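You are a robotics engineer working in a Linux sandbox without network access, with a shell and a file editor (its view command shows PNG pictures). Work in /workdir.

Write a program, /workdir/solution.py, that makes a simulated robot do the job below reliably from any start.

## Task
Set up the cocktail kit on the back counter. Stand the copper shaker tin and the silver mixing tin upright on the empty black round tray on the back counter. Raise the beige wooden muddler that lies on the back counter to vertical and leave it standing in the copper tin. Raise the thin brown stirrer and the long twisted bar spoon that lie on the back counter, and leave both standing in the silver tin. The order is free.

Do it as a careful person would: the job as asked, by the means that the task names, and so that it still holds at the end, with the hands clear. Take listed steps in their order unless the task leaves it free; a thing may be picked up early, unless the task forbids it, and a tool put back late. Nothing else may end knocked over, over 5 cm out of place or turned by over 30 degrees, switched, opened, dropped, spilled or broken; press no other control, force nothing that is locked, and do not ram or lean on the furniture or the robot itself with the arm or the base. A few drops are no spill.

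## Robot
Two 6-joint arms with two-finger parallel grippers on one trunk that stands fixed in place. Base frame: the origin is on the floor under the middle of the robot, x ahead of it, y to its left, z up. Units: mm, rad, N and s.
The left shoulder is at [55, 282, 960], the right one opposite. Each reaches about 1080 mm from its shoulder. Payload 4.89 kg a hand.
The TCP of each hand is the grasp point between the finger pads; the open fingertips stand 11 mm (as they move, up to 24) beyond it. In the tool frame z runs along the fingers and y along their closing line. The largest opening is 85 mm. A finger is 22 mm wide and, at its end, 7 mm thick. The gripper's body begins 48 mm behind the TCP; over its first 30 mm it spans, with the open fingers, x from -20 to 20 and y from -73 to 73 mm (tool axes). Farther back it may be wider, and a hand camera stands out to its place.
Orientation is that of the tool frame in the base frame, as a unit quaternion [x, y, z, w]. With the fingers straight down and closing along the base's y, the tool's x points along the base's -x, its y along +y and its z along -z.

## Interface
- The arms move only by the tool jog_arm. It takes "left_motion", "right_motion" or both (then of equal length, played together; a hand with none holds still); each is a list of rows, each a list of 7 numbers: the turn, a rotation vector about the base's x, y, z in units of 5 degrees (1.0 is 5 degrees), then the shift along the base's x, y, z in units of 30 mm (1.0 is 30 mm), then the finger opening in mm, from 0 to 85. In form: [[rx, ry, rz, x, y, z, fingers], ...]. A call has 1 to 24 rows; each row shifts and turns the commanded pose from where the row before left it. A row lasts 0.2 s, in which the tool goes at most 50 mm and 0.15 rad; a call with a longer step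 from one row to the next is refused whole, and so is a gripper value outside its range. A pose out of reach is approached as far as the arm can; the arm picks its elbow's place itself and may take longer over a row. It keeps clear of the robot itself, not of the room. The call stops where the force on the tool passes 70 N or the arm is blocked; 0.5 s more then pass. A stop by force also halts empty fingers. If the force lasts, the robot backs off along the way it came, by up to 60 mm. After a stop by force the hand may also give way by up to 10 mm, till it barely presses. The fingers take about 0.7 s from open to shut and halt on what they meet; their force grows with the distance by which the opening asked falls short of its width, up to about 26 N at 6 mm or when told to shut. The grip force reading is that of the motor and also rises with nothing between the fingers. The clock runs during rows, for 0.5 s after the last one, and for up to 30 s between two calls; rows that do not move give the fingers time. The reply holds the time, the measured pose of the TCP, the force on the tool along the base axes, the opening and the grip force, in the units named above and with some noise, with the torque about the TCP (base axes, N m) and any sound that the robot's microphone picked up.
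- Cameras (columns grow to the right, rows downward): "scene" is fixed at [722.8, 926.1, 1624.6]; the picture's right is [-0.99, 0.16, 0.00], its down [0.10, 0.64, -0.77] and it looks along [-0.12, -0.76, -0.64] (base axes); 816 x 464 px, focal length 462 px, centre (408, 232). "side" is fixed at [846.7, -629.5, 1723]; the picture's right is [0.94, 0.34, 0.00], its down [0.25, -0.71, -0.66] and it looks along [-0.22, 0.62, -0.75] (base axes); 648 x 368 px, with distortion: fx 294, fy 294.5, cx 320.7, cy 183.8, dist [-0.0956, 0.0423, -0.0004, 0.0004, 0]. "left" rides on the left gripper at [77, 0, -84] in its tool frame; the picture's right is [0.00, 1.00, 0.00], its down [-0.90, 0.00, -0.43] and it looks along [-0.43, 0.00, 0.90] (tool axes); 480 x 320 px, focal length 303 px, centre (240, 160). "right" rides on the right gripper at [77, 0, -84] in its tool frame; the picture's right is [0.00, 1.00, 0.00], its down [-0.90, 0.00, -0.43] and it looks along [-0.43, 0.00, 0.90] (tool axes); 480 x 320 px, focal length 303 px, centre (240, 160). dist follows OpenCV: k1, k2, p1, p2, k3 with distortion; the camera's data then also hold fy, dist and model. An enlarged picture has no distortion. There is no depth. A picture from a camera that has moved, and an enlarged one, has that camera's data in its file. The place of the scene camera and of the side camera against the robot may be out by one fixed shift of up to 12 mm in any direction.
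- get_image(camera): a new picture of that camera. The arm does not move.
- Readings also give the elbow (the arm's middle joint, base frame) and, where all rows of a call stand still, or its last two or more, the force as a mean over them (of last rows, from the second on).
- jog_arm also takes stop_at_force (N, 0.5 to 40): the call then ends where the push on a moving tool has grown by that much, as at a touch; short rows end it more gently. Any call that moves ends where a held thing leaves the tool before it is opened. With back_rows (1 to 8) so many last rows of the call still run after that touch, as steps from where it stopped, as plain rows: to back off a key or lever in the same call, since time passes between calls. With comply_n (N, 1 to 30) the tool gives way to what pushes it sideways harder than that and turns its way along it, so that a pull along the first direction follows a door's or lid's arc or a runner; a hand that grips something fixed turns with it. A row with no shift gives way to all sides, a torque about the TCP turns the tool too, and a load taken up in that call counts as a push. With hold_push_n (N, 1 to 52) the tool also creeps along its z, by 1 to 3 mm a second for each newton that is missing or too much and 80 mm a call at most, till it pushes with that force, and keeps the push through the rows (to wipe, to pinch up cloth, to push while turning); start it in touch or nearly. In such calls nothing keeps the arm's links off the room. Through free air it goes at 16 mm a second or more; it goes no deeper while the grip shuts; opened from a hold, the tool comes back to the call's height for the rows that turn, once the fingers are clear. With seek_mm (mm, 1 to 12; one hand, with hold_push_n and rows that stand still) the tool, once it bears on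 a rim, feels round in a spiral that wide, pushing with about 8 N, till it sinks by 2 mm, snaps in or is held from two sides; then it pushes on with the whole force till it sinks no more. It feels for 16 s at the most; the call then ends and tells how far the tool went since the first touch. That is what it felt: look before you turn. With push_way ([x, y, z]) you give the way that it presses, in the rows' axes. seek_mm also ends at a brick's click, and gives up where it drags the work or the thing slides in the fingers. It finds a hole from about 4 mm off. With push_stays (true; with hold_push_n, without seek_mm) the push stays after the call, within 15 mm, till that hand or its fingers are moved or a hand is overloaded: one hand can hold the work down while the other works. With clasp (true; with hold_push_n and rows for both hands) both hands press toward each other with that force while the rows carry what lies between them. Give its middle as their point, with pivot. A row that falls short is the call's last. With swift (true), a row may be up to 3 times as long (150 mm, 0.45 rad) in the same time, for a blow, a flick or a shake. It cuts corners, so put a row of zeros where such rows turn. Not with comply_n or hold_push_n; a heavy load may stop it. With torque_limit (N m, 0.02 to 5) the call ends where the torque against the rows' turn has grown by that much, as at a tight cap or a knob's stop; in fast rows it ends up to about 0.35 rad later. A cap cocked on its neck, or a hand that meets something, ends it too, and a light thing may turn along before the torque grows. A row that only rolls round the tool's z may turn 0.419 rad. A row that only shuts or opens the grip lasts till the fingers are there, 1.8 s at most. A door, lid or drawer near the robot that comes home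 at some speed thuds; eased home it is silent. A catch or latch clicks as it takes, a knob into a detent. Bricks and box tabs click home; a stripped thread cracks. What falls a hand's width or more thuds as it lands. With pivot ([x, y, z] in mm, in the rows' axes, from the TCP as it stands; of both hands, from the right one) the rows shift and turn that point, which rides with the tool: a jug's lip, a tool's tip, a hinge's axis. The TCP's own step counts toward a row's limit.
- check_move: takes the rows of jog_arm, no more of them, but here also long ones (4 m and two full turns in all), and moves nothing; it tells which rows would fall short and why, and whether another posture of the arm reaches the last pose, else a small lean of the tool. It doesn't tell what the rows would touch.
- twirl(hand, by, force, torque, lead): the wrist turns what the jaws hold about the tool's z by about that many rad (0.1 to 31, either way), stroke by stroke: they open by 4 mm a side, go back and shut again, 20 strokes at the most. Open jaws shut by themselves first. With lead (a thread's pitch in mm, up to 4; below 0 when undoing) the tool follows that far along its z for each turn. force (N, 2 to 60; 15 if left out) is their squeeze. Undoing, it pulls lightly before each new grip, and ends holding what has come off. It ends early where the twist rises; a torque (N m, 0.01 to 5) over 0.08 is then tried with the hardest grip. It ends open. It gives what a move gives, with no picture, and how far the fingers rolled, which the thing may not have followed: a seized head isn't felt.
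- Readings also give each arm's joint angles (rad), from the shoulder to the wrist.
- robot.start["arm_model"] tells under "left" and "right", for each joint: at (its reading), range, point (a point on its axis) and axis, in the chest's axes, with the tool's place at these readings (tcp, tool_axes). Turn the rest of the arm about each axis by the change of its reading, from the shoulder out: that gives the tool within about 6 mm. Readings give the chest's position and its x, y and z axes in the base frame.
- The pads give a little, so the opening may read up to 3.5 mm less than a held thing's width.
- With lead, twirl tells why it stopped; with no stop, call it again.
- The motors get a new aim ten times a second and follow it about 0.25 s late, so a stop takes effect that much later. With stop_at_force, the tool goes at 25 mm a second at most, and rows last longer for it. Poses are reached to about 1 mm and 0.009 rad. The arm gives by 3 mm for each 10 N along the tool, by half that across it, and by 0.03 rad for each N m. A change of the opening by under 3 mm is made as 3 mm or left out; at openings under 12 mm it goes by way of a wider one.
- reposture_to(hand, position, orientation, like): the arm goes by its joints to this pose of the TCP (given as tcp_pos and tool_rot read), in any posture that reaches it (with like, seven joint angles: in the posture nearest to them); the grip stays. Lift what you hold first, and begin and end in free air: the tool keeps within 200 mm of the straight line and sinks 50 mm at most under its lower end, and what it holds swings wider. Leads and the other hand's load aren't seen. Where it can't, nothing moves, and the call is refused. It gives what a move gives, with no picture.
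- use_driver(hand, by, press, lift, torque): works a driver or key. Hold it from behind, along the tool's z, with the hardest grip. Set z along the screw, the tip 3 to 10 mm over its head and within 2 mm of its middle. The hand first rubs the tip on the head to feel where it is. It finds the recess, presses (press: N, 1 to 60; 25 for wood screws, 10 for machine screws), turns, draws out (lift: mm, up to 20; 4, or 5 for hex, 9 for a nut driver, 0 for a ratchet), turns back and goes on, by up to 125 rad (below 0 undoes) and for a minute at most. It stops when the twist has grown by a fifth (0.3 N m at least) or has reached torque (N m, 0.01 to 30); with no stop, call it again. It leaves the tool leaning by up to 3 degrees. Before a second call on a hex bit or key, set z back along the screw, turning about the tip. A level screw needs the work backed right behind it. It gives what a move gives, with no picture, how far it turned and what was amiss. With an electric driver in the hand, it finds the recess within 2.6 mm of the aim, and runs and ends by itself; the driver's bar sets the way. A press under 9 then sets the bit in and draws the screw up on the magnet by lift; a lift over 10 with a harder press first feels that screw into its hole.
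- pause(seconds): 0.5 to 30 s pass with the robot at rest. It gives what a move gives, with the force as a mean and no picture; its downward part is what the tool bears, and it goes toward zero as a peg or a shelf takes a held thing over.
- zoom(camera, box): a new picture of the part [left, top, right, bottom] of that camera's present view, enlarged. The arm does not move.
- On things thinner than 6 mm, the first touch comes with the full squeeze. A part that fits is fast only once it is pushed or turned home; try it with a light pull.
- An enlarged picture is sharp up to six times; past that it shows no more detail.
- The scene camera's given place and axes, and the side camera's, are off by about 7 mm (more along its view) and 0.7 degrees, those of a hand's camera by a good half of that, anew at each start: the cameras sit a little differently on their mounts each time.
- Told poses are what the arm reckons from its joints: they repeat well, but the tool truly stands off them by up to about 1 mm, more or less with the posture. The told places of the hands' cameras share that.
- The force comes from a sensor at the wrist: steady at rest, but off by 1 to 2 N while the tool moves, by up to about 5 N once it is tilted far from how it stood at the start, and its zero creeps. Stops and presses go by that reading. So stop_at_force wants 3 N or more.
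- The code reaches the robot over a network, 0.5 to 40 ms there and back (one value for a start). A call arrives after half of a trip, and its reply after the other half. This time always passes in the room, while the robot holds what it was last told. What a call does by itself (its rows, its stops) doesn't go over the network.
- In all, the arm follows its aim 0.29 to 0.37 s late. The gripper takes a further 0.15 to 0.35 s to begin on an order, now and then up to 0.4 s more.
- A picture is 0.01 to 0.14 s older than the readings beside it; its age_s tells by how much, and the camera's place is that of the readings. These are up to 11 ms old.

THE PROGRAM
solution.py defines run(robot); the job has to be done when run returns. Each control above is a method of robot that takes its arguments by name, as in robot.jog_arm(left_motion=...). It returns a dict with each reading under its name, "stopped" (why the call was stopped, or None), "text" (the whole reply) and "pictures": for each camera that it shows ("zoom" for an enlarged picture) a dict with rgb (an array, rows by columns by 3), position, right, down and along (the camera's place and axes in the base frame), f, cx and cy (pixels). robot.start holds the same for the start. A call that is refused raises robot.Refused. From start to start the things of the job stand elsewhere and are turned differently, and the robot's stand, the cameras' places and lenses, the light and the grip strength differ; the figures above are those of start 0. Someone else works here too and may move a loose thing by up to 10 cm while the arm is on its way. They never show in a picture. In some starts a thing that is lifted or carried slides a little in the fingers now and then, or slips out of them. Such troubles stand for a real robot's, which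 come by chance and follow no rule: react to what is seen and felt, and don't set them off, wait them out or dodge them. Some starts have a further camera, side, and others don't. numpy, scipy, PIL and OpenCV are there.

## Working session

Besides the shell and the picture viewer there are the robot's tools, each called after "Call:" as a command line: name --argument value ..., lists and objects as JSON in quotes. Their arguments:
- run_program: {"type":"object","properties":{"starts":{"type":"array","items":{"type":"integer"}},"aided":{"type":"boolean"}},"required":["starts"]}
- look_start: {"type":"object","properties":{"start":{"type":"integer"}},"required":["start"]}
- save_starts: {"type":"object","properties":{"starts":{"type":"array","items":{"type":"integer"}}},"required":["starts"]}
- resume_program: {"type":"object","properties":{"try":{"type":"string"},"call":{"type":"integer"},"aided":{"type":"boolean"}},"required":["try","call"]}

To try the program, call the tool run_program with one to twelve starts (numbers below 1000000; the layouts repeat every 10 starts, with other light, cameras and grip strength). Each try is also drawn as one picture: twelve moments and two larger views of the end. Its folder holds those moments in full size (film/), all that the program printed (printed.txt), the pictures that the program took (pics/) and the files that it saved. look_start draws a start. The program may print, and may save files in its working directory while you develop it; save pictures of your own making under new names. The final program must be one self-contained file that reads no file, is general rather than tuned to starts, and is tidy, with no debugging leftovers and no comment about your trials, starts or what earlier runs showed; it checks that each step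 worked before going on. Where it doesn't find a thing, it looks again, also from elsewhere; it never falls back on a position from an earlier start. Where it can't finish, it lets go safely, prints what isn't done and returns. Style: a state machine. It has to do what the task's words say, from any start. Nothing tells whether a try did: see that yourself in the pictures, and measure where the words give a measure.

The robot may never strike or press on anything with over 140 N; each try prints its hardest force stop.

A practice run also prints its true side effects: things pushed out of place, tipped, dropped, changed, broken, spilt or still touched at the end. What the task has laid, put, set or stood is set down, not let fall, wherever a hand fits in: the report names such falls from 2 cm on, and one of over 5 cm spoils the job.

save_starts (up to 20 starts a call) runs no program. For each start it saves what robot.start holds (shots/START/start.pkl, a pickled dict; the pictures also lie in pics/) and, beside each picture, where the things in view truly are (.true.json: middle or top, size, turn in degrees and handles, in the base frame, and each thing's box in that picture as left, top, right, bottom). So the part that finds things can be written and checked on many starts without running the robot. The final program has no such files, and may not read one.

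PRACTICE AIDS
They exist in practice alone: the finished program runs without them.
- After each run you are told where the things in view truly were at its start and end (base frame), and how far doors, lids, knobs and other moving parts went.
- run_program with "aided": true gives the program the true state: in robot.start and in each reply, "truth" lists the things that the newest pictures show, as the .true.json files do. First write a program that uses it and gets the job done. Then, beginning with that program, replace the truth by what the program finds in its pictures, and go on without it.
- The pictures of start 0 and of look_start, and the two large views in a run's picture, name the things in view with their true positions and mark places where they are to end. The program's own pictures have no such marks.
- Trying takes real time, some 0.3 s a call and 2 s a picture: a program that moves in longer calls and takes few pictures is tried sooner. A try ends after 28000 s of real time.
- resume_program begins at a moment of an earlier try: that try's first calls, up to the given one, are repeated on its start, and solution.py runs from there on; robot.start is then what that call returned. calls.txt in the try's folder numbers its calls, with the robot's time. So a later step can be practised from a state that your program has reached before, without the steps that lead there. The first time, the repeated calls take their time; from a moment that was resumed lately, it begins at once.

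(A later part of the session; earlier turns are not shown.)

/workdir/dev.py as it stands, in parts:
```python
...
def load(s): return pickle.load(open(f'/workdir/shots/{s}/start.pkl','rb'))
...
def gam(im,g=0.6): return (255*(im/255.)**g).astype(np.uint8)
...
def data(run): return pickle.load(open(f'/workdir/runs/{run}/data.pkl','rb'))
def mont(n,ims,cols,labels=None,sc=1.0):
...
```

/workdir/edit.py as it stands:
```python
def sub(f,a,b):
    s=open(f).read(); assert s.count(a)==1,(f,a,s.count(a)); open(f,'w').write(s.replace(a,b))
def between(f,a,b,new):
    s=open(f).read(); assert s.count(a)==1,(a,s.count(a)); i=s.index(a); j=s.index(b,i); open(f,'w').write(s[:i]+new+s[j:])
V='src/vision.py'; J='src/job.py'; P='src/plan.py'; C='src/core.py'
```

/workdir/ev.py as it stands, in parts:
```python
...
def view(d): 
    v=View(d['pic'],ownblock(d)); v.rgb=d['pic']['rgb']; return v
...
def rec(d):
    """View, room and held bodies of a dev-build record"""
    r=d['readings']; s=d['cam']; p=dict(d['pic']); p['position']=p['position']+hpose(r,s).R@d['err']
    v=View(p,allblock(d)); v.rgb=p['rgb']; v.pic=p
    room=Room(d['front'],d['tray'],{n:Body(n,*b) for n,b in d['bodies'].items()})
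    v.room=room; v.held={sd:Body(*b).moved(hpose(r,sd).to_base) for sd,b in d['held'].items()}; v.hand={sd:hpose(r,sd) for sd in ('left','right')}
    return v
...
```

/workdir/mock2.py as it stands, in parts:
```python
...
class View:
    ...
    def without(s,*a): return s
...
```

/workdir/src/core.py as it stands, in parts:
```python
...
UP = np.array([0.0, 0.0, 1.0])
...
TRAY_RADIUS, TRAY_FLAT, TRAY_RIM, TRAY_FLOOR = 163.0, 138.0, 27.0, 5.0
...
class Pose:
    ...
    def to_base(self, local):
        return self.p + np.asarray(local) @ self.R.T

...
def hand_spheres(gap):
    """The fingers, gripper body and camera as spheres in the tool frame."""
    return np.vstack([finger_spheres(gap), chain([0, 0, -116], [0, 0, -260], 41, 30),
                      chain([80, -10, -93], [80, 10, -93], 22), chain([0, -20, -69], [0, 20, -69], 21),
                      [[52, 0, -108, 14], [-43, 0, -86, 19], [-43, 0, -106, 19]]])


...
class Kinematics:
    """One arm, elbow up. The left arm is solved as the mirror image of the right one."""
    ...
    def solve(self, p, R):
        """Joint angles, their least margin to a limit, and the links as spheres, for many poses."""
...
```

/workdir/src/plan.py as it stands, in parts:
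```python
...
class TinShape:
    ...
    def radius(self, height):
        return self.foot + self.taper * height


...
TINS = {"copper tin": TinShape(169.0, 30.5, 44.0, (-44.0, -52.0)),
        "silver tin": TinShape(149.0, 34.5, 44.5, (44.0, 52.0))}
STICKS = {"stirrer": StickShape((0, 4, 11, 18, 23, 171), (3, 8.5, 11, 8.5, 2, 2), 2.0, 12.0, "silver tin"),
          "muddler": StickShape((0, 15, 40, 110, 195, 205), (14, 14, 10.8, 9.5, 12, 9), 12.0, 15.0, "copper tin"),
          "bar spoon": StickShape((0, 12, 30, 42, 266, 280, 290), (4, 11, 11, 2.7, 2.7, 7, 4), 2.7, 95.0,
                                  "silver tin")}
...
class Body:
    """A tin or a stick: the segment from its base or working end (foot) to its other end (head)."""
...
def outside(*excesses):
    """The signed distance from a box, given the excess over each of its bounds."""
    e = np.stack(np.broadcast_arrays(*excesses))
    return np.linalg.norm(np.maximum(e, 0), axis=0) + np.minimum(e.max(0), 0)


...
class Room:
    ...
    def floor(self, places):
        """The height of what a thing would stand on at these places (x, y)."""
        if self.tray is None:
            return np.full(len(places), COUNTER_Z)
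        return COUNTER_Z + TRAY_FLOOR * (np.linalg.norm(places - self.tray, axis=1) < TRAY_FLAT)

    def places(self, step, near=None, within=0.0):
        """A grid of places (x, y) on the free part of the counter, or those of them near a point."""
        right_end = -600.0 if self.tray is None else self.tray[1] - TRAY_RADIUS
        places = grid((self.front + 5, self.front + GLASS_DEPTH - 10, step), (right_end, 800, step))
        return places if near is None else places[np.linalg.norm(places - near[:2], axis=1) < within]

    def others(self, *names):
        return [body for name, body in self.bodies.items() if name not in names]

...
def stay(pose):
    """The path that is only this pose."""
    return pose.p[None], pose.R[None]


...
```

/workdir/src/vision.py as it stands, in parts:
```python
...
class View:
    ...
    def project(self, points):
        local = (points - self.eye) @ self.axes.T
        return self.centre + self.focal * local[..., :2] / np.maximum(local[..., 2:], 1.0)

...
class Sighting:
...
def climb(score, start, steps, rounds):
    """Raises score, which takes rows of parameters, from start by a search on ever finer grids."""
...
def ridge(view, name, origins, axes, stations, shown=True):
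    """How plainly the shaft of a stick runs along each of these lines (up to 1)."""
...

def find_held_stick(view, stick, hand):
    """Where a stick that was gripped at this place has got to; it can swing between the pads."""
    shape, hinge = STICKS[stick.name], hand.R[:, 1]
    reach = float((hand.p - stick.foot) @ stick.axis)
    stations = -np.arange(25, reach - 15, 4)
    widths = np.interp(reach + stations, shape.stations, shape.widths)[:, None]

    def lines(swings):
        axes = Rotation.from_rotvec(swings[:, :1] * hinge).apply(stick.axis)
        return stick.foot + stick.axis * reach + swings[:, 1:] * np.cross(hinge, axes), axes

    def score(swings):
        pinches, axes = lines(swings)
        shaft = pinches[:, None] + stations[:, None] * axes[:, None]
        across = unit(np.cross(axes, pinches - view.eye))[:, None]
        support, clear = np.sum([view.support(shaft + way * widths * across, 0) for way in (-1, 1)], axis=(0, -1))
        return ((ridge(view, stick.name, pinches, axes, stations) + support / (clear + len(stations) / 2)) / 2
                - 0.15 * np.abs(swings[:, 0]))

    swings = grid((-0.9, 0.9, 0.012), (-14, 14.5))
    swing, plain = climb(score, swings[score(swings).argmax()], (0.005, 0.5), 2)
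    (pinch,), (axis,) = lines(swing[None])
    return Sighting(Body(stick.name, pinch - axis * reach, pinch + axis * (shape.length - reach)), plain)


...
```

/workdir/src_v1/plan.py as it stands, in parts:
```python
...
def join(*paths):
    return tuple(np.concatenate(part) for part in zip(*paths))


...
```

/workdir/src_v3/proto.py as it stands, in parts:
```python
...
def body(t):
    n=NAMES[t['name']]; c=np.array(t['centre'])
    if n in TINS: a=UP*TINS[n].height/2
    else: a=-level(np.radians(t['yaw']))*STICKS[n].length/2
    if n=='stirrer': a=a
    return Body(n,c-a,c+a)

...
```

View /workdir/v/a.png

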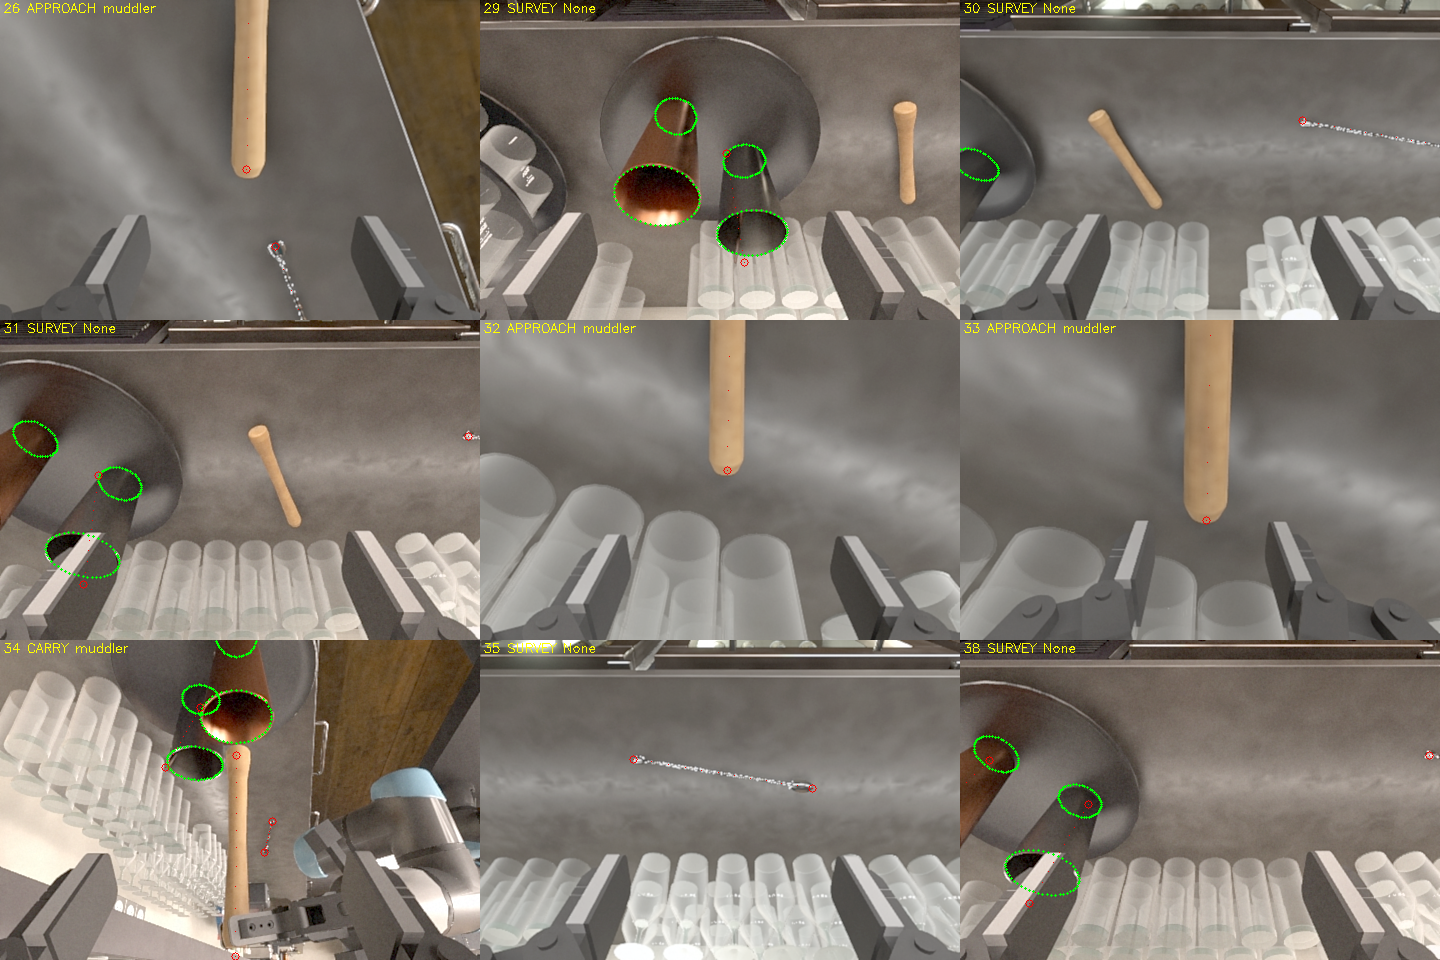

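```bash
cd /workdir && cat > t32.py <<'E'
from ev import *
import pickle
D=data('016_start46'); d=D[34]; v=rec(d); r=d['readings']
print({k:r[k] for k in r if k.startswith('left')})
S=load(6)
K=Kinematics('left',S)
h=v.hand['left']; room=v.room
for p in ([657.9,-315.6,1318.5],[659.2,-312.4,1123.6],[657.2,-312.1,1108.4],[600,-280,1118],[546,-250,1128],[468,-208,1132]):
    P=Pose(np.array(p,float),h.R); q,m,c,rad=K.solve(*stay(P)); c=c[0]
    dt=outside(np.hypot(c[:,0]-room.tray[0],c[:,1]-room.tray[1])-TRAY_RADIUS,c[:,2]-927)-rad
    dc=outside(-40-(c[:,0]-room.front),c[:,2]-900)-rad
    hs=hand_spheres(50); hc=P.to_base(hs[:,:3]); fold=(cdist(hc,c[:9])-48-hs[:,3:]).min()
    print(p,q.round(2),m.round(2),'tray',dt.min().round(),dt.argmin(),'counter',dc.min().round(),dc.argmin(),'fold',fold.round(),'wrist',c[8].round(),c[18].round())
print(room.front,room.tray)
E
python3 t32.py; cat runs/016_start46/printed.txt; ls runs/016_start46/film; grep -A8 "259.*\|^== SURVEY" runs/016_start46/log.txt | grep -E "find_tray|find_standing" ; grep -E "find_standing_tin|find_tray" runs/016_start46/log.txt | tail -12
```

```text
{'left_tcp_pos': [657.9, -315.6, 1318.5], 'left_tool_rot': [0.158, 0.622, -0.189, 0.743], 'left_force': [0.1, 0.6, -1.7], 'left_torque': [0.1, -0.2, -0.08], 'left_finger_gap': 22.4, 'left_grip_force': 28.3, 'left_joint angles': [0.829, 0.96, 0.0, 0.677, 3.393, 1.897, -0.061], 'left_elbow': [289.9, 159.0, 1204.0], 'left_mean force': [-0.19, 0.71, 0.18]}
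[657.9, -315.6, 1318.5] [[ 0.83  0.96  0.68  3.4   1.9  -0.06]] [0.33] tray 204.0 18 counter 217.0 18 fold 73.0 wrist [ 560. -125. 1178.] [ 464. -219. 1156.]
[659.2, -312.4, 1123.6] [[ 0.82  1.11  0.89  3.76  1.89 -0.06]] [0.54] tray 28.0 8 counter 34.0 18 fold 68.0 wrist [ 561. -121.  983.] [ 465. -215.  961.]
[657.2, -312.1, 1108.4] [[ 0.83  1.13  0.9   3.79  1.89 -0.06]] [0.55] tray 19.0 8 counter 20.0 8 fold 67.0 wrist [ 559. -121.  968.] [ 463. -215.  946.]
[600, -280, 1118] [[ 0.86  0.98  1.18  3.92  1.92 -0.07]] [0.62] tray 75.0 13 counter 30.0 8 fold 64.0 wrist [504. -93. 977.] [ 406. -184.  956.]
[546, -250, 1128] [[ 0.89  0.86  1.4   4.02  1.96 -0.07]] [0.58] tray 130.0 13 counter 52.0 13 fold 61.0 wrist [453. -67. 987.] [ 351. -154.  966.]
[468, -208, 1132] [[ 0.96  0.73  1.65  4.15  2.02 -0.09]] [0.52] tray 204.0 13 counter 103.0 13 fold 55.0 wrist [379. -33. 991.] [ 272. -114.  970.]
554.0 [ 715.75 -269.75]
APPROACH: the silver tin has been moved
CARRY: the muddler slipped out of the fingers
CHECK: the left arm did not get to [ 546. -250. 1128.]: None
The cocktail kit is set up.
00_0s.png
01_19s.png
02_38s.png
03_68s.png
04_87s.png
05_105s.png
06_134s.png
07_160s.png
08_189s.png
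09_241s.png
10_291s.png
11_336s.png
      find_tray [ 715.75 -269.75]
      find_tray [ 722.5  -274.75]
      find_tray [ 715.75 -269.75]
      find_standing_tin 0.62/1.0 cop [672, -322, 905]->[672, -322, 1074] 0.4s
      find_standing_tin 0.61/1.0 sil [759, -216, 905]->[759, -216, 1054] 0.4s
      find_standing_tin 0.56/1.0 cop [671, -320, 905]->[671, -320, 1074] 0.1s
      find_tray [ 722.5 -274.5]
      find_standing_tin 0.60/1.0 cop [678, -327, 905]->[678, -327, 1074] 0.5s
      find_standing_tin 0.63/1.0 sil [763, -219, 905]->[763, -219, 1054] 0.4s
      find_standing_tin 0.59/1.0 sil [762, -218, 905]->[762, -218, 1054] 0.0s
      find_standing_tin 0.55/1.0 sil [762, -218, 905]->[762, -218, 1054] 0.1s
      find_tray [ 722.5  -274.75]
      find_standing_tin 0.59/1.0 cop [679, -327, 905]->[679, -327, 1074] 0.5s
      find_standing_tin 0.60/1.0 sil [763, -220, 905]->[763, -220, 1054] 0.4s
```

```bash
cd /workdir && cat > t33.py <<'E'
from ev import *
D=data('016_start46'); S=load(6); K=Kinematics('left',S)
ims=[]
for i in [i for i,d in enumerate(D) if d['cam']=='right' and d['state'] in('CARRY','CHECK') and d['cur'] in STICKS][:4]:
    v=rec(D[i]); h=v.hand['left']; q,m,c,rad=K.solve(*stay(h)); im=cv2.resize(gam(v.rgb),None,fx=1.5,fy=1.5)
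    for k,(p,r) in enumerate(zip(c[0],rad)):
        dep=(p-v.eye)@v.axes[2]
        if dep>60: cv2.circle(im,tuple((v.project(p)*1.5).astype(int).tolist()),int(1.5*v.focal*r/dep),(0,255,0) if k<9 else (255,255,0),1)
    ims.append(im); print(i,h.p,v.eye.round())
mont('a',ims,2,None,1.0)
E
python3 t33.py; python3 - <<'E'
import pickle
S=pickle.load(open('/workdir/shots/6/start.pkl','rb')); print(S['arm_model']['left'])
E
```

```text
24 [ 759.  -218.9 1265.7] [ 706. -487. 1330.]
25 [ 646.5 -157.  1091.1] [ 706. -487. 1330.]
34 [ 657.9 -315.6 1318.5] [ 620. -592. 1351.]
41 [ 753.  -227.9 1307.4] [ 712. -489. 1331.]
{'at': [0.38589, -0.20752, 0.0, 1.37811, 1.17024, 1.5708, 0.38554], 'range': [[-2.96706, 2.96706], [-1.65806, 1.95477], [0.0, 0.0], [0.03491, 2.86234], [-1.15192, 4.76475], [-2.96706, 2.96706], [-3.05433, 3.05433]], 'point': [[60.0, 420.0, 0.0], [8.1, 292.1, 0.0], [8.1, 292.1, 0.0], [-23.8, 446.5, 415.9], [310.7, 310.6, 568.6], [262.9, 192.9, 568.6], [355.5, 155.3, 468.6]], 'axis': [[0.0, 0.0, -1.0], [0.3764, 0.9265, 0.0], [0.0, 0.0, 0.0], [0.3764, 0.9265, 0.0], [-0.3764, -0.9265, 0.0], [0.9265, -0.3764, -0.0004], [0.0004, -0.0002, 1.0]], 'slides': [False, False, False, False, False, False, False], 'tcp': [355.5, 155.4, 326.5], 'tool_axes': [[-1.0, 0.0002, 0.0004], [0.0002, 1.0, 0.0002], [-0.0004, 0.0002, -1.0]]}
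```

View /workdir/v/a.png

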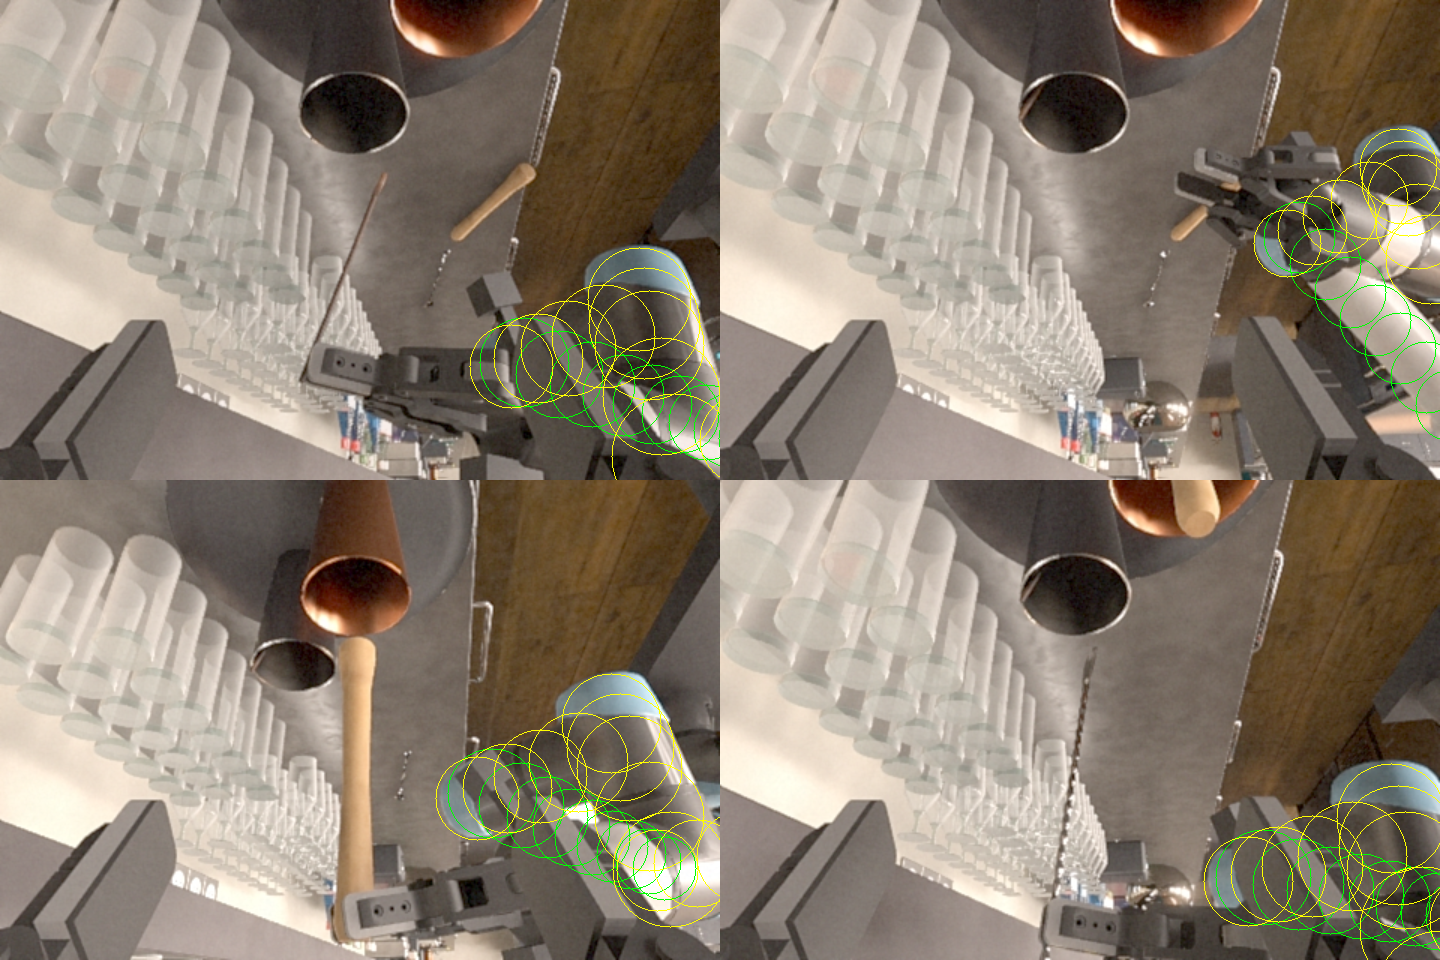

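```bash
cd /workdir && cp -r src src_v4
python3 - <<'E'
from edit import *
sub(V,'''def find_held_stick(view''','''def find_stick_on_end(views, name, room, places):
    """The best sighting of a stick that stands by itself. Two views have to agree, or it may be lying."""
    stations = np.arange(15, STICKS[name].length - 5, 12)
    views = [view.without(room.others(name)) for view in views]

    def score(p):
        feet, axes = np.c_[p, room.floor(p)], np.tile(UP, (len(p), 1))
        return np.sort([ridge(view, name, feet, axes, stations) for view in views], axis=0)[-2:].prod(0)

    place, plain = climb(score, places[score(places).argmax()], (2, 2), 3)
    foot = np.r_[place, room.floor(place[None])]
    return Sighting(Body(name, foot, foot + STICKS[name].length * UP), plain)


def find_held_stick(view''')
E
cat > t34.py <<'E'
from ev import *
import glob,sys
for run in sorted(glob.glob('runs/01[026]_*')):
    run=run[5:]
    try: D=data(run)
    except Exception as e: continue
    if 'err' not in D[0]: continue
    i=0; out=[]
    while i<len(D):
        if D[i]['state']=='SURVEY':
            j=i
            while j<len(D) and D[j]['state']=='SURVEY': j+=1
            if j-i>=4:
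                vs=[rec(d) for d in D[i:i+4]]; room=rec(D[min(j,len(D)-1)]).room
                if room.tray is not None:
                    room.bodies={n:b for n,b in room.bodies.items() if n in TINS}
                    t=time.time(); s=find_stick_on_end(vs,'muddler',room,room.places(5)); t=time.time()-t
                    out.append('%d:%.2f'%(i,s.score)+(str(s.body.foot.round()) if s.score>0.25 else ''))
            i=j
        else: i+=1
    print(run,' '.join(out),'%.1fs'%t,flush=True)
E
python3 t34.py
```

```text
010_start21 2:0.05 18:0.04 32:0.07 40:0.07 0.3s
010_start22 2:0.04 26:0.04 32:0.03 38:0.04 44:0.04 50:0.04 56:0.04 63:0.04 70:0.04 0.2s
010_start23 2:0.10 30:0.04 0.2s
010_start24 2:0.03 28:0.05 0.2s
010_start25 2:0.05 28:0.05 0.2s
010_start26 2:0.04 28:0.04 0.2s
010_start27 2:0.06 8:0.09 21:0.03 28:0.03 43:0.03 51:0.03 0.2s
010_start28 2:0.08 9:0.03 39:0.04 0.2s
010_start29 2:0.05 28:0.05 0.2s
010_start30 2:0.06 18:0.06 34:0.04 0.2s
010_start31 2:0.06 26:0.04 34:0.04 0.3s
010_start32 2:0.03 28:0.04 0.2s
012_start33 2:0.11 13:0.11 24:0.09 43:0.05 0.2s
012_start34 2:0.04 18:0.04 34:0.04 0.2s
012_start35 2:0.05 13:0.05 34:0.03 0.2s
012_start36 2:0.05 22:0.08 35:0.03 0.2s
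012_start37 2:0.08 9:0.10 28:0.08 41:0.08 0.2s
012_start38 2:0.08 13:0.08 20:0.08 40:0.03 49:0.05 0.2s
012_start39 2:0.03 28:0.04 0.2s
012_start40 2:0.08 29:0.05 0.2s
012_start41 2:0.04 23:0.05 39:0.03 0.3s
012_start42 2:0.03 18:0.03 32:0.04 40:0.03 0.2s
012_start43 2:0.13 28:0.03 0.2s
012_start44 2:0.04 18:0.03 34:0.03 0.2s
016_start45 2:0.03 21:0.03 31:0.68[710. -12. 900.] 40:0.04 53:0.03 0.2s
016_start46 2:0.09 13:0.09 28:0.09 35:0.04 43:0.05 0.2s
016_start47 2:0.08 28:0.05 0.2s
016_start48 2:0.04 29:0.05 0.2s
016_start49 2:0.04 28:0.03 0.2s
016_start50 2:0.05 30:0.04 0.2s
016_start51 2:0.04 8:0.05 20:0.05 27:0.05 34:0.05 49:0.68[649. -58. 900.] 54:0.04 65:0.03 71:0.03 79:0.02 0.3s
016_start52 2:0.03 29:0.04 0.2s
016_start53 2:0.11 13:0.11 24:0.11 33:0.11 47:0.06 55:0.07 0.2s
016_start54 2:0.04 18:0.05 24:0.05 41:0.05 0.2s
016_start55 2:0.03 8:0.03 37:0.03 0.2s
016_start56 2:0.06 28:0.05 0.2s
```

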